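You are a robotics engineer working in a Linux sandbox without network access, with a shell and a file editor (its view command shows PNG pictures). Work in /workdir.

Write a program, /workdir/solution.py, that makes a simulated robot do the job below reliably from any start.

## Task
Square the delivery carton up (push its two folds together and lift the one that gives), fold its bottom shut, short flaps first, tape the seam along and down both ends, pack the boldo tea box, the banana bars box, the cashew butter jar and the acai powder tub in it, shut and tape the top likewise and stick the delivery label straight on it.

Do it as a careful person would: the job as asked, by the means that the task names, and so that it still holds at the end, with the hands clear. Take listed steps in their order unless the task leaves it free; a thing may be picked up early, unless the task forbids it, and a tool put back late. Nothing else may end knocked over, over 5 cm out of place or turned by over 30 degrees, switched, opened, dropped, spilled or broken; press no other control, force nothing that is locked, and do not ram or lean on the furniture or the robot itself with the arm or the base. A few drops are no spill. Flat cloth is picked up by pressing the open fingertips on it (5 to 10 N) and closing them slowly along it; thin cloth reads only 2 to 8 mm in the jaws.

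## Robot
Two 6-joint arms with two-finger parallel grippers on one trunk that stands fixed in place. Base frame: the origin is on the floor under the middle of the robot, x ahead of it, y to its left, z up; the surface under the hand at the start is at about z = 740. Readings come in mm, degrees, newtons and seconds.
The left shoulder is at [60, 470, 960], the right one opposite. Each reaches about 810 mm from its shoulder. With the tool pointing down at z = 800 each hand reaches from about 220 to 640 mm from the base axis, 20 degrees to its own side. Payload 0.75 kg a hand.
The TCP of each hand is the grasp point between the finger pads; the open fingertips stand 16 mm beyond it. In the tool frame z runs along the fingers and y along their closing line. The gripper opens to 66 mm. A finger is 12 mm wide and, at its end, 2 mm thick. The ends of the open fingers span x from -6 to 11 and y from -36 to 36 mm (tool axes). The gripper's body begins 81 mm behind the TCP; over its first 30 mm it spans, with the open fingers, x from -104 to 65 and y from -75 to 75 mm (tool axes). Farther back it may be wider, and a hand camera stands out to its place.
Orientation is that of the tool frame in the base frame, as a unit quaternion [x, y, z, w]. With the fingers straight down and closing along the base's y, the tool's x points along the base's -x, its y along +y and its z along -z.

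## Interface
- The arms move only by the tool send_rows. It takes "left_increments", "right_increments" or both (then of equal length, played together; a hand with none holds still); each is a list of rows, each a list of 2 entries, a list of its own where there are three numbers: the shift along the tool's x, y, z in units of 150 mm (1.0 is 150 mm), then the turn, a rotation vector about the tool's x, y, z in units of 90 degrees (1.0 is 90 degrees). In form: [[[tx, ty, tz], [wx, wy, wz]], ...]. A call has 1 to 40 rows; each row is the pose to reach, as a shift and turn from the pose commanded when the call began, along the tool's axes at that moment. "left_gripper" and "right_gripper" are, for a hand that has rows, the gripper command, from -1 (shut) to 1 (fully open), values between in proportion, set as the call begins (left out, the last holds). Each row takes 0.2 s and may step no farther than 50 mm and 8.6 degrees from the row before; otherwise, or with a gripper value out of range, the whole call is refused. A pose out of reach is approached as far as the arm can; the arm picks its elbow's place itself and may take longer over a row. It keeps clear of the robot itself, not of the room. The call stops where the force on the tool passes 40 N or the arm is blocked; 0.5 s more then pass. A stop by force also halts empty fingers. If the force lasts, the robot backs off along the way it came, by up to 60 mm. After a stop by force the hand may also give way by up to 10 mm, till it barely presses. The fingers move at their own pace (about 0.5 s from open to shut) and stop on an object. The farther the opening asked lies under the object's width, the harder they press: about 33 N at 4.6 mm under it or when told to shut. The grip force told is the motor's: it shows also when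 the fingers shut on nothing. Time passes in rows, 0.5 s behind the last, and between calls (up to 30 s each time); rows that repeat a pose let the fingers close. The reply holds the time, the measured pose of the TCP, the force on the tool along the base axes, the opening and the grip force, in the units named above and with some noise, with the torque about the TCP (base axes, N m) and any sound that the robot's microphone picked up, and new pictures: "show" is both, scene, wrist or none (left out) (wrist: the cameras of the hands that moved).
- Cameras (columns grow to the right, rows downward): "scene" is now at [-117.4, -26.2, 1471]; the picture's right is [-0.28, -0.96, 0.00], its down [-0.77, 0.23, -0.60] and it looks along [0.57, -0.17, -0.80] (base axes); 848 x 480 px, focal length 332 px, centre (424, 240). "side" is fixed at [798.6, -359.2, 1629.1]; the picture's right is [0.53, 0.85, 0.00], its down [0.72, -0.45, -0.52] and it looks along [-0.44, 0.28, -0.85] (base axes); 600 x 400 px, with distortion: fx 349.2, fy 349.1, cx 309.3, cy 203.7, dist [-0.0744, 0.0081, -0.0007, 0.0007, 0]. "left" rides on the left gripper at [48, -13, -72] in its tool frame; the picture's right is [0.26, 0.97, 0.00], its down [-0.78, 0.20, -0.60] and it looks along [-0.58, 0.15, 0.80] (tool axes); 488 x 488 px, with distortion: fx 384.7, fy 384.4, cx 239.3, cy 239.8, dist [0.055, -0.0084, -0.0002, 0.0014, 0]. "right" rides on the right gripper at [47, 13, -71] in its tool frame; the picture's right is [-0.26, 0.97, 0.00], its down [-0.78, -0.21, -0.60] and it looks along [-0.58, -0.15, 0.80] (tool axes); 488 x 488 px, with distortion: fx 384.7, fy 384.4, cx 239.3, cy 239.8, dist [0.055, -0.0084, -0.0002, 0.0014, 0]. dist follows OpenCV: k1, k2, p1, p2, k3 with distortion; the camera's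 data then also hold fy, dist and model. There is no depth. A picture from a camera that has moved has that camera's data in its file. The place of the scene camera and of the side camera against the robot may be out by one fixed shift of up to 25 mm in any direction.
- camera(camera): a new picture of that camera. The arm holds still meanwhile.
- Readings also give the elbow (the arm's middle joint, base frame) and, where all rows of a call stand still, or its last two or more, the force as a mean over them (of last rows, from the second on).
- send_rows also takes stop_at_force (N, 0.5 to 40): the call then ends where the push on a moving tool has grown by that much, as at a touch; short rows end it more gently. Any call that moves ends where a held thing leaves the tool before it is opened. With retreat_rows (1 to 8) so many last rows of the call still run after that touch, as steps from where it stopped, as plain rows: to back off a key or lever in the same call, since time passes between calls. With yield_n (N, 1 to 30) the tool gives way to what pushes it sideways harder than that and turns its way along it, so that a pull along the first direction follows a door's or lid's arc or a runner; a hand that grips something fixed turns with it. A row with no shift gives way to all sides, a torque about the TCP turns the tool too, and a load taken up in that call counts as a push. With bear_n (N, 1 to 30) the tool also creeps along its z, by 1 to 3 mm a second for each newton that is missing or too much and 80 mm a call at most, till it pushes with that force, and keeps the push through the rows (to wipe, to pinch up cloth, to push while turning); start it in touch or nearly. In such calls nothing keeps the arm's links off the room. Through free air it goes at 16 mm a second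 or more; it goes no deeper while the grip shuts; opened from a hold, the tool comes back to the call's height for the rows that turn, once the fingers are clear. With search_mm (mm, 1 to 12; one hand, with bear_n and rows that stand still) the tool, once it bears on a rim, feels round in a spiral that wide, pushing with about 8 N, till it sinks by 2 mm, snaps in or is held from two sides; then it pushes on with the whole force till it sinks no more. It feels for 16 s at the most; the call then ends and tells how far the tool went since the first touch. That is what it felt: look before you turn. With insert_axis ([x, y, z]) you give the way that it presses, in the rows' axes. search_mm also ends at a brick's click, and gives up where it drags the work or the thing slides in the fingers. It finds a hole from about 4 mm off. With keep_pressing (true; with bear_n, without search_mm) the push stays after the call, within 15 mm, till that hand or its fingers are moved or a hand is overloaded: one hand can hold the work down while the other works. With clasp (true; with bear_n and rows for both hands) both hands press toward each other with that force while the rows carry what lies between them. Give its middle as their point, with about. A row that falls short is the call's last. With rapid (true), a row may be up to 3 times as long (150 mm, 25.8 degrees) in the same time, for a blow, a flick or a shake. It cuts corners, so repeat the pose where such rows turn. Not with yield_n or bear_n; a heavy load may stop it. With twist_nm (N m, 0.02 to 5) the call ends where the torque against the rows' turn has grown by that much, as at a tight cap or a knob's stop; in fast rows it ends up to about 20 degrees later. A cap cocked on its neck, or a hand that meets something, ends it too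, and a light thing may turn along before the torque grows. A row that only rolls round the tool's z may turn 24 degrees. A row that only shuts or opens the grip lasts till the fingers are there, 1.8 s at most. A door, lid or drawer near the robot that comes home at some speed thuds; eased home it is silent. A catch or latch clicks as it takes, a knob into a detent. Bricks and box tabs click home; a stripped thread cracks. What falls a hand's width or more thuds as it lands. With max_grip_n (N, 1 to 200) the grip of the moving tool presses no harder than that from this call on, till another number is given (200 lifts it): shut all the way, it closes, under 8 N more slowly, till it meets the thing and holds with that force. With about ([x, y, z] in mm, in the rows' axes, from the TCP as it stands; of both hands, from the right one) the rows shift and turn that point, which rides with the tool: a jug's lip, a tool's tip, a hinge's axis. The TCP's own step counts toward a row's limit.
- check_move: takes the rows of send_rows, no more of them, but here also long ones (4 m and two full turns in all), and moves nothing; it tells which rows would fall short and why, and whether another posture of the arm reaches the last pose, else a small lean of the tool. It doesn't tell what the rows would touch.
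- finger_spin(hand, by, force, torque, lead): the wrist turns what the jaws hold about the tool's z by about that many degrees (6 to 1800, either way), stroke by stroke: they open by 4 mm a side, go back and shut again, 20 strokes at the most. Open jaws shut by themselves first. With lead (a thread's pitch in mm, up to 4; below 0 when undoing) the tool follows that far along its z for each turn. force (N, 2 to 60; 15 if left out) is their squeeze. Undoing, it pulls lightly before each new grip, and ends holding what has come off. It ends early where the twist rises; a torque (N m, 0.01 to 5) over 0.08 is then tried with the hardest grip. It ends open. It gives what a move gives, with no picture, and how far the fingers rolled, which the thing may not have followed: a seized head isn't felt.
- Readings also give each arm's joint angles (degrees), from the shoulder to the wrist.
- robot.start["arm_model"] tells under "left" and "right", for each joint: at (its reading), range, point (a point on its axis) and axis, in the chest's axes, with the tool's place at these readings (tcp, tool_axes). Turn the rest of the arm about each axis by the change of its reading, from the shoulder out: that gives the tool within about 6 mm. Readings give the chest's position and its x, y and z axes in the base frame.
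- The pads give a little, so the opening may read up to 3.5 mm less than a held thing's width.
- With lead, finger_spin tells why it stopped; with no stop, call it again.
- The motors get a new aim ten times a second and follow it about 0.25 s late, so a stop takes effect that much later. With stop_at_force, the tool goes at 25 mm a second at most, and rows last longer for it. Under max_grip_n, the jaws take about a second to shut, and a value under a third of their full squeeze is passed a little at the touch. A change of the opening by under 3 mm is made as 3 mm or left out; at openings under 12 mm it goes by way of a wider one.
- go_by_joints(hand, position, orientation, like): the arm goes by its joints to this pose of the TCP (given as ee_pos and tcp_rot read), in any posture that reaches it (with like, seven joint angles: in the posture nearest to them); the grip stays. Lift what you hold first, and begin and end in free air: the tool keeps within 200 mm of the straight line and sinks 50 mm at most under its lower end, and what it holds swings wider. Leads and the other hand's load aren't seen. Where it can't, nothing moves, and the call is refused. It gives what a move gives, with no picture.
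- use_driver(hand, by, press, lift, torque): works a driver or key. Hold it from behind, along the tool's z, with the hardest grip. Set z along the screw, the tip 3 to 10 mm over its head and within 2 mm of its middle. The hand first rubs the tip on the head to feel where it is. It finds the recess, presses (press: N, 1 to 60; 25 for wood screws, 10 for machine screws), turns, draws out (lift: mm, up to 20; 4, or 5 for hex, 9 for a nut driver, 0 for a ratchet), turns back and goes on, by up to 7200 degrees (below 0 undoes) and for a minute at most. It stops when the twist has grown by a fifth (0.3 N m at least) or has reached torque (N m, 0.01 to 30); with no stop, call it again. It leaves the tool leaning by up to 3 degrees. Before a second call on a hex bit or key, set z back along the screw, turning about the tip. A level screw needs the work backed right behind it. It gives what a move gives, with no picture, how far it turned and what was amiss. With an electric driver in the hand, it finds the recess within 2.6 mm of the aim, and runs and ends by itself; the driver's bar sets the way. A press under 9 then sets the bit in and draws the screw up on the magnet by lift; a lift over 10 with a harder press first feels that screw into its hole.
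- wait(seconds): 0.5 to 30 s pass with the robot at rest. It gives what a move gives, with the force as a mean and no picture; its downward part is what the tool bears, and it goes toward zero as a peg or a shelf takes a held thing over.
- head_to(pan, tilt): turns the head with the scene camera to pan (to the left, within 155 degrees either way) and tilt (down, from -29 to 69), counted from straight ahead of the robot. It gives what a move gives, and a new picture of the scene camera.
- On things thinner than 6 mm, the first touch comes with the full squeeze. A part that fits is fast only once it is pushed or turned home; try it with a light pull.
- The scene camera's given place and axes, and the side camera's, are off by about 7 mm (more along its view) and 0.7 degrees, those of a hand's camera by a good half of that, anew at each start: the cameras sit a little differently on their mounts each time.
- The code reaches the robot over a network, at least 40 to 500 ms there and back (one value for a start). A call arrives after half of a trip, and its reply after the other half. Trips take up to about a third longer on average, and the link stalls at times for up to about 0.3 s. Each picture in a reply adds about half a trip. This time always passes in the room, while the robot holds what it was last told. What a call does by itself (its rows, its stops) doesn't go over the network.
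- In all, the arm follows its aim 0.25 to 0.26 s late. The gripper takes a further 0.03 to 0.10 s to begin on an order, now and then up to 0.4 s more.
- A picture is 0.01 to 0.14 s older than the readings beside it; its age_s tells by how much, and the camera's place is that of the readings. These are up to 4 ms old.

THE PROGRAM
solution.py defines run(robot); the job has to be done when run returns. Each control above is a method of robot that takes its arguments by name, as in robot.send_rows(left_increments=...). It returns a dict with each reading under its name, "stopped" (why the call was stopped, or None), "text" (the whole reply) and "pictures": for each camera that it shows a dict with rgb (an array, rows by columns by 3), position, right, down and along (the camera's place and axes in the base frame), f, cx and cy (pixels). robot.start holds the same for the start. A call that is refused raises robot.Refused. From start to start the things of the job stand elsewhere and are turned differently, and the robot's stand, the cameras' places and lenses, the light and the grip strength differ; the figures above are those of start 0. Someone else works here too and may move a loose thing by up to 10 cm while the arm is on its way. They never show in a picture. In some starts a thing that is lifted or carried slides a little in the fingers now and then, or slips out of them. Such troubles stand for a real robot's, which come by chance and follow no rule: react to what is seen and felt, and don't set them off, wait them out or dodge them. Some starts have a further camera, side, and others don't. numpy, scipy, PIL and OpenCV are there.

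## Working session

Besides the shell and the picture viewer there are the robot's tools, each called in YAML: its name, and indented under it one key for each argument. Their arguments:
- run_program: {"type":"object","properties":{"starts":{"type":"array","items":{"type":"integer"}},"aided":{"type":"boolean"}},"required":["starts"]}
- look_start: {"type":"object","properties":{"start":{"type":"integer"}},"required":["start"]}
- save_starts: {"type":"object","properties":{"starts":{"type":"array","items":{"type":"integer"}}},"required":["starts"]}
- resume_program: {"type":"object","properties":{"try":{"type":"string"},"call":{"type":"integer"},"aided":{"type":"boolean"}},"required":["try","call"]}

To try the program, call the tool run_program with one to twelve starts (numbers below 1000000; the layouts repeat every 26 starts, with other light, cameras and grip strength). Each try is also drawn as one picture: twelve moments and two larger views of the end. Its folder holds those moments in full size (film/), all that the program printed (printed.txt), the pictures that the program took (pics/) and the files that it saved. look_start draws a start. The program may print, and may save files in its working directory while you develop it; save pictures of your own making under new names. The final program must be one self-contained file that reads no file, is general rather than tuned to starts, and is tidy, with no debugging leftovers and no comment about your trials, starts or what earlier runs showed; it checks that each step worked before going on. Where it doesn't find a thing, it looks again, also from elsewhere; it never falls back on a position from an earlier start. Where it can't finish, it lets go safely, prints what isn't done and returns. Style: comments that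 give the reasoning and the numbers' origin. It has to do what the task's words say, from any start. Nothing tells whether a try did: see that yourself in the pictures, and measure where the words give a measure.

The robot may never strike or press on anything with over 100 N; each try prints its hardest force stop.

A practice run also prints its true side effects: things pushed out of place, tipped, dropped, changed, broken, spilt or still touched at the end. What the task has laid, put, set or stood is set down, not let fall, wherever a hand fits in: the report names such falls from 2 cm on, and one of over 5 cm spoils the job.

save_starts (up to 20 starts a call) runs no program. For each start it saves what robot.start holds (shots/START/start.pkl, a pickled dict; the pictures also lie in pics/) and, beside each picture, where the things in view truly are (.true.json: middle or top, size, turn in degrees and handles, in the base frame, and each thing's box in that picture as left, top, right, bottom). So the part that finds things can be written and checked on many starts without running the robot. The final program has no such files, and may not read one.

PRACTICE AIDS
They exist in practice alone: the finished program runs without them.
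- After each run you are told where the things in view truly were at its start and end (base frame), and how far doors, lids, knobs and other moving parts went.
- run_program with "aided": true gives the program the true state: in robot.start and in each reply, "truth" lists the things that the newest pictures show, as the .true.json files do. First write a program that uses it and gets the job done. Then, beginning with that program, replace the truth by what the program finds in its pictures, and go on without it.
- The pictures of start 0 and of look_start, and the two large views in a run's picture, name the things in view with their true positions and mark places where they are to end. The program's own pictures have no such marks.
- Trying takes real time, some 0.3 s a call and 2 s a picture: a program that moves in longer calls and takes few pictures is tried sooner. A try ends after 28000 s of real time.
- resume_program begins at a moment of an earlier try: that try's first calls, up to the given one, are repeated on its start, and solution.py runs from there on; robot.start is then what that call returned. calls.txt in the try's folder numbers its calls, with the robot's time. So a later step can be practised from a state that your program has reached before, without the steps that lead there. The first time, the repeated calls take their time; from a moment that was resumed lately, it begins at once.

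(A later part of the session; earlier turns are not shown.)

```bash
cd /workdir && cat src/10_geom.py src/20_rig.py
```

```text
import itertools
import re
from collections import namedtuple
from functools import cached_property

import cv2
import numpy as np
from scipy.optimize import least_squares
from scipy.sparse.csgraph import dijkstra
from scipy.spatial.distance import cdist
from scipy.spatial.transform import Rotation

# Millimetres and degrees throughout; a pose is (position, matrix of axes).
X, Y, Z = np.eye(3)
TABLE = 740.0  # about the height of its top, as given
HANDS = ("left", "right")


class Trouble(Exception):
    """A step cannot be done, or its check shows that it did not work."""


def possible(action, *arguments, **more):
    """What an action gives; None if it cannot be done."""
    try:
        return action(*arguments, **more)
    except Trouble:
        return None


def vec(*v):
    return np.array(v, float)


def norm(v):
    return float(np.linalg.norm(v))


def unit(v):
    return np.asarray(v, float) / norm(v)


def sin(a):
    return np.sin(np.radians(a))


def cos(a):
    return np.cos(np.radians(a))


def atan2(y, x):
    return np.degrees(np.arctan2(y, x))


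def acos(c):
    return np.degrees(np.arccos(np.clip(c, -1, 1)))


def wrap(a, period=360):
    return (a + period / 2) % period - period / 2


def rot_x(a):
    c, s = cos(a), sin(a)
    return np.array([[1, 0, 0], [0, c, -s], [0, s, c]])


def rot_y(a):
    c, s = cos(a), sin(a)
    return np.array([[c, 0, s], [0, 1, 0], [-s, 0, c]])


def rot_z(a):
    c, s = cos(a), sin(a)
    return np.array([[c, -s, 0], [s, c, 0], [0, 0, 1]])


def turn(v):
    """The matrix of a rotation vector."""
    return cv2.Rodrigues(np.radians(np.asarray(v, float)))[0]


def turn_of(R):
    """The rotation vector of a matrix."""
    return Rotation.from_matrix(R).as_rotvec(degrees=True)


def tool(z, y):
    """Tool axes with the fingers along z, closing as nearly along y as may be."""
    z = unit(z)
    y = unit(y - z * np.dot(y, z))
    return np.column_stack([np.cross(y, z), y, z])


def leaning(toward, lean, roll=0):
    """Tool axes with the fingers leant from straight down toward a level direction.

    Without roll they close in the plane of the lean.
    """
    return tool(toward * sin(lean) - Z * cos(lean), toward * cos(lean) + Z * sin(lean)) @ rot_z(roll)


def tip_at(p, R):
    """The pose that has the middle between the fingertips at p."""
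    return p - R[:, 2] * TIP, R


def shifted(pose, by):
    return pose[0] + by, pose[1]


def compose(a, b):
    """Pose b, given in frame a, in the frame that a is given in."""
    return a[0] + a[1] @ b[0], a[1] @ b[1]


def inverse(pose):
    return -pose[1].T @ pose[0], pose[1].T


def between(a, b, t):
    return a[0] + (b[0] - a[0]) * t, a[1] @ turn(turn_of(a[1].T @ b[1]) * t)


# A thing's shape is a list of parts: boxes, or cylinders round their z. The colour is that of the +z face.
Part = namedtuple("Part", "middle axes half colour round tag", defaults=(None, False, None))


def block(middle, size, colour=None, axes=np.eye(3), tag=None):
    return Part(vec(*middle), axes, vec(*size) / 2, colour, False, tag)


def drum(middle, radius, height, colour=None):
    return Part(vec(*middle), np.eye(3), vec(radius, radius, height / 2), colour, True)


def placed(parts, pose):
    return [Part(*compose(pose, part), *part[2:]) for part in parts]


def stacked(parts):
    """The parts' middles, axes and half sizes, each as one array."""
    return [np.array([part[k] for part in parts]) for k in range(3)]


def gaps_to(points, parts):
    """Each point's distance from the nearest part; below 0 inside."""
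    middle, axes, half = stacked(parts)
    local = (points - middle[:, None]) @ axes
    drums = [part.round for part in parts]
    local[drums, :, 0], local[drums, :, 1] = np.hypot(local[drums, :, 0], local[drums, :, 1]), 0
    out = np.abs(local) - half[:, None]
    return (np.linalg.norm(np.maximum(out, 0), axis=2) + np.minimum(out.max(2), 0)).min(0)


def filling(parts):
    """Spheres that fill the parts, each as x, y, z and radius."""
    spheres = []
    for part in parts:
        radius = min(12, *part.half)
        room = part.half - radius
        grid = np.array(list(itertools.product(*(np.linspace(-r, r, 1 + int(np.ceil(r / 18))) for r in room))))
        if part.round:
            grid[:, :2] /= np.maximum(1, np.hypot(grid[:, :1], grid[:, 1:2]) / (room[0] + 1e-9))
        spheres.append(np.c_[part.middle + grid @ part.axes.T, np.full(len(grid), radius)])
    return np.vstack(spheres)


def gap_between(spheres, parts):
    return (gaps_to(spheres[:, :3], parts) - spheres[:, 3]).min()


# ---------------------------------------------------------------- kinematics
# Link lengths and ranges as robot.start["arm_model"] gives them, without the
# fixed third joint. The left arm counts three of its joints the other way.
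SHOULDER = {"left": vec(60, 470, 960), "right": vec(60, -470, 960)}
SENSE = {"left": vec(-1, 1, 1, -1, 1, -1), "right": np.ones(6)}
ELBOW, FOREARM, HAND = vec(60, 0, 300), 300.0, 199.7
LOWEST = vec(-175, -104, 2, -175, -105, -175) + 3
HIGHEST = vec(175, 70, 178, 175, 126, 175) - 3
BENT = 8.0       # rows fall short where the wrist is straighter than this
STRETCH = 580.0  # shoulder to wrist at most; nearer the straight arm's 606, friction reads as 40 N
TIP = 16.0       # the fingertips' stand beyond the TCP


def chain(hand, q):
    """The TCP's pose, and each joint's axis with a point on it."""
    q = q * SENSE[hand]
    waist = rot_z(q[0])
    upper = waist @ rot_y(q[1])
    fore = upper @ rot_y(q[2] - 90)
    rolled = fore @ rot_x(q[3])
    bent = rolled @ rot_y(q[4])
    shoulder = SHOULDER[hand]
    elbow = shoulder + upper @ ELBOW
    wrist = elbow + fore[:, 0] * FOREARM
    axes = np.array([Z, waist[:, 1], waist[:, 1], fore[:, 0], rolled[:, 1], bent[:, 0]])
    pose = wrist + bent[:, 0] * HAND, bent @ rot_x(q[5]) @ rot_y(90)
    return pose, axes * SENSE[hand][:, None], np.array([shoulder, shoulder, elbow, wrist, wrist, wrist])


def forward(hand, q):
    return chain(hand, q)[0]


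def posture(hand, pose, bend=1):
    """The joint angles for a pose with the wrist bent to the side of that sign; None if out of reach."""
    p, R = pose
    d = p - R[:, 2] * HAND - SHOULDER[hand]
    far, upper = norm(d), norm(ELBOW)
    if not 100 < far < STRETCH:
        return None
    crank = atan2(ELBOW[0], ELBOW[2])
    waist = atan2(d[1], d[0])
    lift = atan2(np.hypot(d[0], d[1]), d[2]) - crank \
        - acos((upper ** 2 + far ** 2 - FOREARM ** 2) / (2 * upper * far))
    elbow = 180 + crank - acos((upper ** 2 + FOREARM ** 2 - far ** 2) / (2 * upper * FOREARM))
    M = (rot_z(waist) @ rot_y(lift + elbow - 90)).T @ R @ rot_y(-90)
    s = np.sign(bend)
    q = SENSE[hand] * (waist, lift, elbow, atan2(s * M[1, 0], -s * M[2, 0]), s * acos(M[0, 0]),
                       atan2(s * M[0, 1], s * M[0, 2]))
    return q if np.all(q >= LOWEST) and np.all(q <= HIGHEST) and abs(q[4]) >= BENT else None


def weight_torques(hand, q, load):
    """Gravity's torque on each joint (N m), with rough link masses and a load (kg) at the TCP."""
    (p, R), axes, points = chain(hand, q)
    torques = np.zeros(6)
    for mass, at, joints in ((0.85, points[2], 2), (0.6, points[3], 3),
                             (0.7, p - 100 * R[:, 2], 6), (load, p, 6)):
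        arms = np.cross(at - points[:joints], -Z)
        torques[:joints] += mass * 9.81e-3 * (arms * axes[:joints]).sum(1)
    return torques


# -------------------------------------------------------------------- motion
# How the soft joints miss their aim, fitted to aimed and read joint angles:
# degrees per N m of weight, and the lag by friction, which grows with the
# weight at the shoulder.
SAG = vec(0, 0.16, 0.08, 0.65, 0.27, 0)
LAG = vec(0.14, 0.14, 0.42, 0.25, 0.28, 0.2)
LAG_PER_NM = vec(0, 0.095, 0, 0, 0, 0)
GIVE = vec(0.45, 0.13, 0.13, 0.4, 0.6, 0)  # degrees per N m, from pressing on a table
ROW_MM, ROW_DEG, ROW_JOINT = 45.0, 7.6, 14.0  # a row's limits, less room for that correction
WIDE = 66.0


def split_rows(start, rows):
    """Rows, each a pose for every hand, with more put in where a step is too long."""
    split = [start]
    for row in rows:
        legs = list(zip(split[-1], row))
        parts = 1 + int(max(max(norm(b[0] - a[0]) / 49.5, norm(turn_of(a[1].T @ b[1])) / 8.4) for a, b in legs))
        split += [[between(a, b, (k + 1) / parts) for a, b in legs] for k in range(parts)]
    return split[1:]


class Arm:
    """One arm's aim, and the command that brings the soft joints there."""

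    def __init__(self, hand):
        self.hand = hand
        self.zero = np.zeros(6)  # true joint angles less their readings
        self.way = np.zeros(6)   # which way each joint last moved
        self.trim = np.zeros(6)  # what settling has added to the aim
        self.load = 0.0          # kg in the hand
        self.push = np.zeros(3)  # N that the tool is to press with
        self.q = None            # the joint angles aimed at
        self.sent = None         # the pose that the robot holds as commanded

    @property
    def aim(self):
        return forward(self.hand, self.q)

    def command(self, q):
        self.way = np.clip(self.way + (q - self.q) / 0.2, -1, 1)
        self.trim = self.trim * np.exp(-np.abs(q - self.q).max() / 60)  # it holds for one posture only
        self.q = q
        torques = weight_torques(self.hand, q, self.load)
        lag = (LAG + LAG_PER_NM * np.abs(torques)) * self.way
        (p, _), axes, points = chain(self.hand, q)
        press = GIVE * (np.cross(p - points, self.push) * axes).sum(1) / 1000
        return q + self.trim - self.zero - SAG * torques + lag + press


class Rig:
    """The robot, moved by true poses in the base frame."""

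    def __init__(self, robot):
        self.robot = robot
        self.now = robot.start
        self.arms = {hand: Arm(hand) for hand in HANDS}
        self.heard = []

    def call(self, name, **arguments):
        reply = getattr(self.robot, name)(**arguments)
        if "time_s" in reply:
            self.now = reply
        for line in re.findall(r"heard: (.*)", reply["text"]):
            self.heard += re.findall(r"\w+", line)
        return reply

    def read_joints(self, hand):
        return np.delete(vec(*self.now[hand + "_joint angles"]), 2)

    def read_pose(self, hand):
        return vec(*self.now[hand + "_ee_pos"]), Rotation.from_quat(self.now[hand + "_tcp_rot"]).as_matrix()

    def joints(self, hand):
        return self.read_joints(hand) + self.arms[hand].zero

    def pose(self, hand):
        """Where the TCP truly is. The read pose is finer than the rounded joint angles."""
        (p, R), (p0, R0) = forward(hand, self.joints(hand)), forward(hand, self.read_joints(hand))
        read = self.read_pose(hand)
        return read[0] + p - p0, R @ R0.T @ read[1]

    def miss(self, hand):
        return self.pose(hand)[0] - self.arms[hand].aim[0]

    def opening(self, hand):
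        return self.now[hand + "_opening"]

    def swing(self, hand, q):
        """Go to a posture by the robot's own joint move, which also crosses a straight wrist."""
        arm = self.arms[hand]
        if arm.q is None:
            arm.q = self.joints(hand)
        before = arm.q, arm.way, arm.trim
        arm.trim, arm.push = np.zeros(6), np.zeros(3)
        command = arm.command(q)
        p, R = forward(hand, command)
        try:
            reply = self.call("go_by_joints", hand=hand, position=p.tolist(),
                              orientation=Rotation.from_matrix(R).as_quat().tolist(),
                              like=np.insert(command, 2, 0).tolist())
        except self.robot.Refused as why:
            arm.q, arm.way, arm.trim = before
            raise Trouble(f"the {hand} arm refuses a joint move: {why}")
        arm.sent = p, R
        if reply["stopped"]:
            self.lose_track(reply["stopped"])

    def lose_track(self, why):
        """After a stop the robot takes the measured poses as the commanded ones."""
        for hand, arm in self.arms.items():
            arm.q, arm.sent, arm.trim = self.joints(hand), self.read_pose(hand), np.zeros(6)
        raise Trouble(f"a move was stopped: {why}")

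    def play(self, tracks, grip=None, push=None, **options):
        """Send tracks of joint angles, a row each. By hand: grip, openings in mm; push, forces in N."""
        for hand in tracks:
            self.arms[hand].push = (push or {}).get(hand, np.zeros(3))
        rows = [[forward(hand, self.arms[hand].command(q)) for hand, q in zip(tracks, step)]
                for step in zip(*tracks.values())]
        for _ in range(len(rows) // 20 + 8):
            rows = split_rows([self.arms[hand].sent for hand in tracks], rows)
            arguments = {key: value for key, value in options.items() if key != "show" or len(rows) <= 40}
            for hand, poses in zip(tracks, zip(*rows[:40])):
                p0, R0 = self.arms[hand].sent
                arguments[hand + "_increments"] = [
                    [(R0.T @ (p - p0) / 150).tolist(), (turn_of(R0.T @ R) / 90).tolist()] for p, R in poses]
                if grip and hand in grip:
                    arguments[hand + "_gripper"] = float(2 * grip[hand] / WIDE - 1)
            try:
                reply, done = self.call("send_rows", **arguments), 40
            except self.robot.Refused as why:
                for hand in tracks:
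                    self.arms[hand].q = self.joints(hand)
                raise Trouble(f"a move was refused: {why}")
            for hand, pose in zip(tracks, rows[:40][-1]):
                self.arms[hand].sent = self.read_pose(hand) if reply["stopped"] else pose
            # A board that touches both open fingers counts as held, and the call ends when it leaves one.
            loss = re.search(r"row (\d+) \((\w+) hand\): the held thing left", reply["stopped"] or "")
            if loss and not self.arms[loss[2]].load:
                done = max(0, int(loss[1]) - 2)
            elif reply["stopped"] or "out of reach" in reply["text"]:
                self.lose_track(reply["stopped"] or "a row fell short")
            rows = rows[done:]
            if not rows:
                return reply
        self.lose_track("something keeps catching in the fingers")

    def tracks(self, ways, pace=ROW_MM, start=None):
        """Joint angles along straight lines through each hand's poses, the hands in step."""
        q = {hand: (start or {}).get(hand, self.arms[hand].q) for hand in ways}
        tracks = {hand: [] for hand in ways}
        for leg in range(len(next(iter(ways.values())))):
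            ends = {hand: (forward(hand, q[hand]), ways[hand][leg]) for hand in ways}
            rows = max(max(norm(b[0] - a[0]) / pace, norm(turn_of(a[1].T @ b[1])) / ROW_DEG)
                       for a, b in ends.values())
            step = 1 / max(1, np.ceil(rows - 1e-6))
            done = 0.0
            while done < 1 - 1e-6:
                # Near a straight wrist the forearm spins fast, so the row is cut down.
                for share in (1, 0.5, 0.25, 0.12):
                    t = min(1.0, done + step * share)
                    new = {hand: posture(hand, between(*ends[hand], t), q[hand][4]) for hand in ways}
                    if all(new[hand] is not None and np.abs(new[hand] - q[hand]).max() < ROW_JOINT
                           for hand in ways):
                        break
                else:
                    raise Trouble("out of reach: " + ", ".join(
                        f"{hand} {ends[hand][1][0].round()} from {q[hand].round()}" for hand in ways))
                q, done = new, t
                for hand in ways:
                    tracks[hand].append(q[hand])
        return tracks

    def move(self, ways, pace=ROW_MM, grip=None, push=None):
        """Move each hand through its list of poses; pace is in mm a row."""
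        return self.play(self.tracks(ways, pace), grip, push)

    def grip(self, rows=3, force=200, **openings):
        """Set openings. The rows give a late gripper time: 0.5 s to begin and 0.5 s to shut."""
        return self.play({hand: [self.arms[hand].q] * rows for hand in openings}, openings, max_grip_n=force)

    def settle(self, *hands, within=1.5):
        """Correct what the joints still miss their aim by. Only for a hand in free air."""
        for _ in range(2):
            off = [hand for hand in hands if norm(self.miss(hand)) > within]
            if not off:
                return
            for hand in off:
                arm = self.arms[hand]
                error = np.clip(arm.q - self.joints(hand), -1.5, 1.5)
                error[np.abs(error) < 0.12] = 0
                arm.trim = arm.trim + error
                arm.way = np.where(error != 0, np.sign(error), arm.way)
            self.play({hand: [self.arms[hand].q] for hand in off})
```

```bash
cd /workdir && cat src/25_room.py src/30_sight.py
```

```text
# ------------------------------------------------------------- keeping clear
def hand_spheres():
    """Spheres that fill the hand as the scene camera shows it: x, y, z, radius, and the finger's side."""
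    spheres = []
    for side, z in itertools.product((-1, 1), np.arange(14, -78, -9)):
        wide, thick = min(5 + 0.31 * (TIP - z), 27), min(2 + 0.41 * (TIP - z), 27)
        r = min(thick / 2, 7)
        spheres += [(x * (wide - r), side * (thick - r), z, r, side) for x in (-1, 0, 1)]
    spheres += [(x, y, -88, 13, 0) for x in (-15, 15) for y in np.linspace(-66, 66, 9)]  # the rail
    spheres += [(-15, 0, -122, 34, 0), (-55, 0, -125, 18, 0), (-90, 0, -118, 28, 0)]     # motor and bracket
    spheres += [(52, y, -84, 15, 0) for y in (-12, 12)] + [(0, 0, -160, 35, 0)]          # camera and wrist
    return np.array(spheres)


HAND_SPHERES = hand_spheres()
# The robot's own stand, as pictures and check_move bound it: a slab and the arms' feet.
STAND = [block((0, 0, 806), (360, 1220, 72)), *(drum((*at[:2], 875), 85, 70) for at in SHOULDER.values())]
ROOMY = 20.0  # a gap that covers the errors of sight and of the soft joints in fast moves


def arm_spheres(hand, q, opening):
    (p, R), _, points = chain(hand, q)
    links = np.vstack([np.linspace(points[3], points[2], 9), np.linspace(points[2], points[1], 6)[1:-1]])
    return np.vstack([np.c_[p + (HAND_SPHERES[:, :3] + HAND_SPHERES[:, 4:] * Y * opening / 2) @ R.T, HAND_SPHERES[:, 3]],
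                      np.c_[links, np.full(len(links), 38.0)]])


def gap_of_spheres(a, b):
    return (cdist(a[:, :3], b[:, :3]) - a[:, 3:] - b[:, 3]).min()


def rows_between(hand, a, b):
    """Joint angles, a row each, along the straight line in joint space from a to b."""
    poses = [forward(hand, a + (b - a) * t) for t in np.linspace(0, 1, 7)]
    rows = max(np.abs(b - a).max() / ROW_JOINT, *(
        6 * max(norm(v[0] - u[0]) / ROW_MM, norm(turn_of(u[1].T @ v[1])) / ROW_DEG) for u, v in zip(poses, poses[1:])))
    return list(np.linspace(a, b, int(rows) + 2)[1:])


def options(*lists):
    """Every choice of one from each list, those from the lists' heads first."""
    picks = sorted(itertools.product(*(range(len(one)) for one in lists)), key=sum)
    return [[one[k] for one, k in zip(lists, pick)] for pick in picks]


Leg = namedtuple("Leg", "poses pace push")
Stand = namedtuple("Stand", "hand start opening", defaults=(None,))  # a posture to travel to


def leg(*poses, pace=10, push=(0, 0, 0)):
    """Poses to pass at so many mm a row, with a push of so many N; friction takes 4 tenths of that."""
    return Leg(poses, pace, vec(*push))


class Way:
    """A hand's legs by name. Given in a thing's frame, they follow it when it is seen elsewhere."""

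    def __init__(self, hand, legs, thing=None, opening=None, bend=1):
        self.hand, self.legs, self.thing, self.opening, self.bend = hand, legs, thing, opening, bend
        self.offset = np.zeros(3)  # what a touch has shown the thing to be off by

    @property
    def frame(self):
        return shifted(self.thing.pose if self.thing else (np.zeros(3), np.eye(3)), self.offset)

    def poses(self, *names):
        frame = self.frame
        return [compose(frame, pose) for name in names or self.legs for pose in self.legs[name].poses]

    @property
    def start(self):
        q = posture(self.hand, self.poses()[0], self.bend)
        if q is None:
            raise Trouble(f"the work has moved out of the {self.hand} hand's reach")
        return q


class Thing:
    """Something on the table. Its state: its place, its yaw, and the angles that its shape takes.

    yaws: the range that its yaw is sought in; loose: by how much each of the angles may be off.
    """

    def __init__(self, name, shape, yaws=(-180, 180), loose=()):
        self.name, self.shape, self.yaws, self.loose, self.state = name, shape, yaws, loose, None

    def at(self, state):
        return placed(self.shape(*state[4:]), (state[:3], rot_z(state[3])))

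    @property
    def parts(self):
        return self.at(self.state)

    @property
    def pose(self):
        return self.state[:3].copy(), rot_z(self.state[3])

    def allows(self, state, planning):
        """What some planning would give with the thing in another state; None if it would fail."""
        before, self.state = self.state, state
        plan, self.state = possible(planning), before
        return plan


class Room(Rig):
    """The robot among the things that it knows of."""

    def __init__(self, robot):
        super().__init__(robot)
        self.top = TABLE  # the table's height as the calibrated cameras and arms have it
        self.things = []
        self.held = {}    # by hand, the thing that it carries and that thing's pose in the tool frame
        self.dice = np.random.default_rng(0)

    def obstacles(self, skip=()):
        """All parts round the arms but the things, and the parts with the tags, that are to be skipped."""
        parts = [block((700, 0, self.top - 50), (1800, 3000, 100), tag="table"), *STAND]
        parts += [part for thing in self.things if thing not in skip for part in thing.parts]
        return [part for part in parts if part.tag not in skip]

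    def load(self, hand):
        thing, grip = self.held[hand]
        return placed(thing.shape(), grip)

    def body(self, hand, opening=None):
        """A function that gives the spheres of an arm and its load in a posture."""
        opening = self.opening(hand) if opening is None else opening
        load = filling(self.load(hand)) if hand in self.held else np.zeros((0, 4))

        def spheres(q):
            p, R = forward(hand, q)
            return np.vstack([arm_spheres(hand, q, opening), np.c_[p + load[:, :3] @ R.T, load[:, 3]]])
        return spheres

    def gauge(self, hand, opening=None, skip=()):
        """A function that tells a posture's gap to the things and the other arm."""
        parts, body = self.obstacles(skip), self.body(hand, opening)
        others = [self.body(other)(self.arms[other].q) for other in HANDS if other not in (hand, *skip)]

        def gap(q):
            spheres = body(q)
            return min([gap_between(spheres, parts)] + [gap_of_spheres(spheres, other) for other in others])
        return gap

    def track(self, way):
        return np.array(self.tracks({way.hand: way.poses()}, 25, {way.hand: way.start})[way.hand])

    def swept(self, way):
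        return np.vstack(list(map(self.body(way.hand, way.opening), self.track(way))))

    def judge(self, way, gap):
        """The least gap along a way, and how awkward its postures are."""
        try:
            track = self.track(way)
        except Trouble:
            return -np.inf, 0
        straight = max(0, 30 - np.abs(track[:, 4]).min()) + max(0, 55 - track[:, 2].min())
        twisted = max(0, np.abs(track[:, [3, 5]]).max() - 155)
        far = np.abs(track[0] - self.arms[way.hand].q).max()
        return min(map(gap, track)), 0.3 * (straight + twisted) + 0.02 * far

    def choose(self, hand, ways, thing=None, opening=None, skip=(), least=3.0, enough=12.0):
        """Of several sets of legs that would do, the Way with most room; the earlier, the better liked."""
        best, best_score, gauge, good = None, -np.inf, self.gauge(hand, opening, skip), 0
        for rank, legs in enumerate(ways):
            if best_score > enough - 0.3 * rank or good >= 8:
                break
            for bend in (1, -1):
                way = Way(hand, legs, thing, opening, bend)
                if all(posture(hand, pose, bend) is not None for pose in way.poses()):
                    gap, awkward = self.judge(way, gauge)
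                    score = min(gap, enough) - awkward - 0.3 * rank
                    good += gap >= least
                    if gap >= least and score > best_score:
                        best, best_score = way, score
        if best is None:
            raise Trouble(f"the {hand} hand has no room or reach for its next move")
        return best

    def route(self, hand, goal, opening):
        """Rows to a posture: the shortest chain of free joint moves by way of poses above and behind both ends."""
        ends = [self.arms[hand].q, goal]
        gap = self.gauge(hand, max(opening, self.opening(hand)))
        tight = [(forward(hand, q)[0], gap(q)) for q in ends]

        def free(q):
            # An end may lie close to things; the gap has to grow from there.
            p = forward(hand, q)[0]
            return gap(q) >= min(ROOMY, *(g - 2 + 0.12 * norm(p - at) for at, g in tight))

        def passable(a, b):
            steps = 2 + int(np.abs(b - a) @ vec(11, 11, 8, 3, 4, 2) / 25)  # mm a degree, each joint
            return all(map(free, self.dice.permutation(np.linspace(a, b, steps))))

        nodes = list(ends)
        for q, back, up in itertools.product(ends, (0, 50, 130), (0, 50, 130, 250)):
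            p, R = forward(hand, q)
            nodes.append(posture(hand, (p - back * R[:, 2] + up * Z, R), q[4]) if back or up else None)
        for t in self.dice.random(80):
            q = ends[0] + (goal - ends[0]) * t + self.dice.normal(vec(0, -15, -10, 0, 0, 0), 20)
            nodes.append(np.clip(q, LOWEST + 10, HIGHEST - 10))
        if ends[0][4] * goal[4] < 0:
            nodes += [np.r_[q[:4], bend, q[5]] for q in nodes[-40:] for bend in (-BENT - 2, BENT + 2)]
        nodes = np.array(ends + [q for q in nodes[2:] if q is not None and abs(q[4]) >= BENT and free(q)])
        scaled = nodes * vec(2, 2, 1.7, 1, 1, 1)
        cost, passed = cdist(scaled, scaled) + 5, set()
        # The wrist goes over to its other side only by a short step of that joint alone.
        rest = np.delete(nodes, 4, 1)
        cost[(np.outer(nodes[:, 4], nodes[:, 4]) < 0) & (cdist(rest, rest) > 0)] = np.inf
        cost[(np.outer(nodes[:, 4], nodes[:, 4]) < -(BENT + 3) ** 2)] = np.inf
        for _ in range(300):
            length, before = dijkstra(cost, indices=1, return_predecessors=True)
            if np.isinf(length[0]):
                break
            path = [0]
            while path[-1] != 1:
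                path.append(before[path[-1]])
            for a, b in zip(path, path[1:]):
                if (a, b) not in passed and not passable(nodes[a], nodes[b]):
                    cost[a, b] = cost[b, a] = np.inf
                    break
                passed.add((a, b))
            else:
                rows = [q for a, b in zip(path, path[1:]) for q in rows_between(hand, nodes[a], nodes[b])]
                return [q for q in rows if abs(q[4]) >= BENT]
        raise Trouble(f"the {hand} arm finds no free way")

    def travel(self, *ways):
        """Take the hands through free air to where their ways begin, together where they keep apart."""
        tracks = {way.hand: self.route(way.hand, way.start, way.opening or 0) for way in ways}
        grip = {way.hand: way.opening for way in ways if way.opening is not None}
        rows = max(3, *map(len, tracks.values()))
        tracks = {hand: track + track[-1:] * (rows - len(track)) for hand, track in tracks.items()}
        over = [hand for hand, track in tracks.items() if track[-1][4] * self.arms[hand].q[4] < 0]
        if len(ways) == 2:
            bodies = [map(self.body(hand, WIDE), track) for hand, track in tracks.items()]
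            if over or min(map(gap_of_spheres, *bodies)) < ROOMY:
                for way in ways:
                    self.travel(way)
                return
        for hand in over:
            row = next(k for k, q in enumerate(tracks[hand]) if q[4] * self.arms[hand].q[4] < 0)
            self.play({hand: tracks[hand][:row] or [self.arms[hand].q]}, grip)
            tracks[hand] = tracks[hand][row:]
            self.swing(hand, tracks[hand][0])
        self.play(tracks, grip)

    def do(self, names, *ways):
        """Go along the named legs, one after the other, the hands in step."""
        for name in names.split():
            poses = {way.hand: way.poses(name) or [self.arms[way.hand].aim] for way in ways}
            count = max(map(len, poses.values()))
            self.move({hand: some + some[-1:] * (count - len(some)) for hand, some in poses.items()},
                      min(way.legs[name].pace for way in ways),
                      push={way.hand: way.frame[1] @ way.legs[name].push for way in ways})

    def park(self, *hands):
        """Raise arms over their own shoulders' line, where they hide nothing and are in no one's way."""
        stands = [Stand(hand, np.r_[0, -25, 95, self.arms[hand].q[3:]]) for hand in hands]
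        stands = [stand for stand in stands if np.abs(stand.start - self.arms[stand.hand].q).max() > 5]
        if stands:
            self.travel(*stands)


# --------------------------------------------------------------- calibration
# What is unknown at a start, with its likely size: for each arm the six joints'
# zeros, and for each camera its shift and turn along its own axes.
DOUBT = {"left": vec(1, 1, 1, 2, 2, 2, 3, 3, 6, 0.5, 0.5, 0.5), "scene": vec(*[1] * 6, 15, 15, 18, 0.7, 0.7, 0.7)}
DOUBT["right"] = DOUBT["left"]
# Postures that look at the table's far middle, picked from many so that the zeros come out surest.
TOUR = {"left": [(27, 29, 66, 64, 66, 26), (27, 19, 73, 32, 87, 3), (56, 45, 61, -38, 47, 7),
                 (74, 50, 60, -83, 70, -112), (93, -25, 146, -54, 73, 28), (92, -35, 150, -106, 51, -97),
                 (3, -40, 140, -97, -64, -139), (5, 0, 148, -79, -76, 147), (74, 42, 65, 104, -61, 47),
                 (77, 43, 67, 132, -65, -125)],
        "right": [(-29, -25, 141, 59, 86, -41), (-40, -23, 146, 72, 97, -21), (35, 18, 77, 41, 46, 93),
                  (55, 47, 58, -52, 93, 10), (64, 36, 63, -59, 74, -77), (100, -17, 133, -93, 76, -80),
                  (93, -17, 156, -60, 83, 47), (-18, 10, 113, -121, -83, 133), (83, -43, 157, 72, -53, 70),
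                  (60, 42, 63, 140, -67, -79)]}

# The tones of things less the table's, measured in pictures under many lights.
COLOURS = {"white": (0, -0.03, 0), "card": (-0.35, 0.52, 0.07), "green": (-0.5, -0.06, 0.4),
           "yellow": (-0.25, 0.85, 0.2), "brown": (-1, 1.03, -0.04), "purple": (-0.48, -0.18, -0.5),
           "orange": (-0.45, 1.1, 0.2), "black": (-1.7, -0.08, -0.02), "print": (-0.63, 0.71, 0.04)}


class View:
    """A picture and its camera, whose given place is corrected by the calibration."""

    def __init__(self, name, picture, joints, openings=None):
        self.name, self.rgb, self.joints, self.openings = name, picture["rgb"], joints, openings
        axes = np.column_stack([picture[axis] for axis in ("right", "down", "along")])
        self.given = vec(*picture["position"]), Rotation.from_matrix(axes).as_matrix()
        self.eye, self.axes = self.given
        self.focal = vec(picture["f"], picture.get("fy", picture["f"]))
        self.centre = vec(picture["cx"], picture["cy"]) - 0.5  # counted from the first pixel's middle
        self.dist = vec(*picture.get("dist", np.zeros(5)))
        self.arms = np.full(self.rgb.shape[:2], np.inf, np.float32)  # how far off an arm is, where one shows
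        self.white = np.zeros(3)

    def correct(self, errors):
        zero, shift, tilt = np.split(errors[self.name], (6, 9))
        self.eye, self.axes = self.given[0] + self.given[1] @ shift, self.given[1] @ turn(tilt)
        if self.name in HANDS:
            q = self.joints[self.name]
            (p0, R0), (p, R) = forward(self.name, q), forward(self.name, q + zero)
            self.eye, self.axes = p + R @ R0.T @ (self.eye - p0), R @ R0.T @ self.axes
        return self

    def project(self, points):
        d = (points - self.eye) @ self.axes
        x, y = np.moveaxis(np.clip(d[..., :2] / np.maximum(d[..., 2:], 1), -1.6, 1.6), -1, 0)
        k1, k2, p1, p2, k3 = self.dist
        r = x * x + y * y
        s = 1 + r * (k1 + r * (k2 + r * k3)) + 2 * (p1 * y + p2 * x)
        return np.stack([x * s + p2 * r, y * s + p1 * r], -1) * self.focal + self.centre

    def rays(self, pixels):
        xy = cv2.undistortPoints(((pixels - self.centre) / self.focal)[:, None], np.eye(3), self.dist)[:, 0]
        rays = np.c_[xy, np.ones(len(xy))] @ self.axes.T
        return rays / np.linalg.norm(rays, axis=1, keepdims=True)

    def cover(self, spheres):
        """Mark what an arm hides."""
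        middles, radii = spheres[:, :3], spheres[:, 3]
        depth = (middles - self.eye) @ self.axes[:, 2]
        far = np.linalg.norm(middles - self.eye, axis=1)
        for k in np.argsort(-far):
            if depth[k] > 0.45 * far[k]:
                size = (1.15 * radii[k] + 2) * self.focal[0] * far[k] / depth[k] ** 2
                cv2.circle(self.arms, self.project(middles[k]).astype(int).tolist(), int(size + 2), far[k], -1)

    def shows(self, points, parts=()):
        """Which points are in the picture, and neither behind an arm nor behind one of the parts."""
        seen = look_up(self.arms, self.project(points)) > np.linalg.norm(points - self.eye, axis=-1) + 15
        if parts:
            middle, axes, half = stacked(parts)
            half[[part.round for part in parts], :2] *= 0.7  # the box inside a cylinder
            start = (self.eye - middle[:, None]) @ axes
            ray = (points - self.eye) @ axes + 1e-9
            half = np.maximum(half - 0.7, 0.01)[:, None] * np.sign(ray)
            enter, leave = ((-half - start) / ray).max(2), ((half - start) / ray).min(2)
            seen &= ~(enter < np.minimum(leave, 0.998)).any(0)
        return seen

    @cached_property
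    def tones(self):
        """Brightness, red against blue, green against both; as logarithms, so that shade shifts only the first."""
        logs = np.log(cv2.GaussianBlur(np.float32(self.rgb), None, 1.5 if self.name in HANDS else 0.7) + 16)
        return cv2.transform(logs, np.float32([[1 / 3] * 3, [1, 0, -1], [-0.5, 1, -0.5]]))

    @cached_property
    def contrast(self):
        """The picture in shades that put an edge where it truly is, colour counting for more than shadow."""
        blurred = cv2.GaussianBlur(np.float32(self.rgb), None, 1.5 if self.name in HANDS else 0.6)
        return cv2.transform(blurred, np.float32([[0.25] * 3, [1, 0, -1], [-0.7, 1.4, -0.7]]))

    @cached_property
    def grain(self):
        """The cosine and sine of twice the angle of the edges' normal; faint or tangled edges count little."""
        gx, gy = (cv2.Sobel(self.contrast, -1, *order) / 8 for order in ((1, 0), (0, 1)))
        xx, yy, xy = (gx * gx).sum(2), (gy * gy).sum(2), (gx * gy).sum(2)
        field = np.dstack([xx - yy, 2 * xy]) / (xx + yy + 40)[..., None]
        return cv2.GaussianBlur(field, None, 3.0 if self.name in HANDS else 1.0)

    def likeness(self, points, colour):
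        """From 0 to 1, how like a colour the picture is at points. Bright light pales the strong colours."""
        colour = vec(*COLOURS[colour])
        off = (look_up(self.tones, self.project(points)) - self.white - colour) / (vec(0.3, 0.1, 0.06) + abs(colour) / 4)
        return np.exp(-0.5 * (off * off).sum(-1))


def look_up(image, pixels):
    """An image's values at pixels; 0 outside it."""
    u, v = np.moveaxis(np.rint(pixels).astype(int), -1, 0)
    inside = (u > 2) & (v > 2) & (u < image.shape[1] - 3) & (v < image.shape[0] - 3)
    values = image[v * inside, u * inside]
    values[~inside] = 0
    return values


def skew_of(a, b, base):
    """By what angle two rays, from cameras a base apart, miss each other."""
    u, v = np.cross(base, a), np.cross(base, b)
    return np.degrees((u * b).sum(-1) / np.sqrt((u * u).sum(-1) + (v * v).sum(-1) + 1e-9))


def calibrate(views):
    """The errors (as in DOUBT) at which the rays to like spots in the pictures meet, and how many do by view."""
    sift, spots, looks = cv2.SIFT_create(2500, contrastThreshold=0.015), [], []
    for view in views:
        keys, look = sift.detectAndCompute(cv2.cvtColor(view.rgb, cv2.COLOR_RGB2GRAY), None)
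        spots.append(view.rays(np.array([key.pt for key in keys]) - 0.25) @ view.axes)  # SIFT's own shift
        looks.append(np.sqrt(look / (look.sum(1, keepdims=True) + 1e-9)))

    def errors_of(x):
        return {name: part * DOUBT[name] for name, part in zip(DOUBT, x.reshape(3, -1))}

    def pairs_within(limit):
        for (i, a), (j, b) in itertools.combinations(enumerate(views), 2):
            u, v, base = spots[i] @ a.axes.T, spots[j] @ b.axes.T, unit(b.eye - a.eye)
            # Rays that meet lie in one plane with the base and draw together ahead.
            may = (np.abs(np.cross(base, u) @ v.T) < sin(limit)) & ((u @ base)[:, None] - v @ base > -sin(limit))
            like = np.where(may, looks[i] @ looks[j].T, 0)
            rows, best = np.arange(len(u)), like.argmax(1)
            first, mutual = like[rows, best], like.argmax(0)[best] == rows
            like[rows, best] = 0
            good = mutual & (1 - first < 0.55 * (1 - np.maximum(like.max(1), 0.85)))
            good &= np.linalg.norm(spots[i] - spots[j][best], axis=1) > 0.02  # the fingers ride along
            if good.sum() >= 8:
                keep = rows[good][np.argsort(-first[good])[:120]]
                yield i, j, spots[i][keep], spots[j][best[keep]]

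    def skews(x):
        placed = [view.correct(errors_of(x)) for view in views]
        return [skew_of(u @ placed[i].axes.T, v @ placed[j].axes.T, placed[j].eye - placed[i].eye)
                for i, j, u, v in pairs]

    x = np.zeros(36)
    for limit, scales in ((14, (3, 1.5, 0.7, 0.3, 0.15)), (1.2, (0.15, 0.06))):
        pairs = list(pairs_within(limit))
        if len(pairs) < len(views):
            raise Trouble("the cameras see too little in common")
        for scale in np.repeat(scales, 4):
            r = np.concatenate(skews(x))
            J = np.column_stack([(np.concatenate(skews(x + step)) - r) / 1e-3 for step in np.eye(36) * 1e-3])
            weights = 0.3 / scale ** 2 / (1 + (r / scale) ** 2) ** 2
            x = x - np.linalg.solve(J.T * weights @ J + np.eye(36), J.T @ (weights * r) + x)
    met = np.zeros(len(views), int)
    for (i, j, _, _), r in zip(pairs, skews(x)):
        met[[i, j]] += (np.abs(r) < 0.1).sum()
    return errors_of(x), met
```

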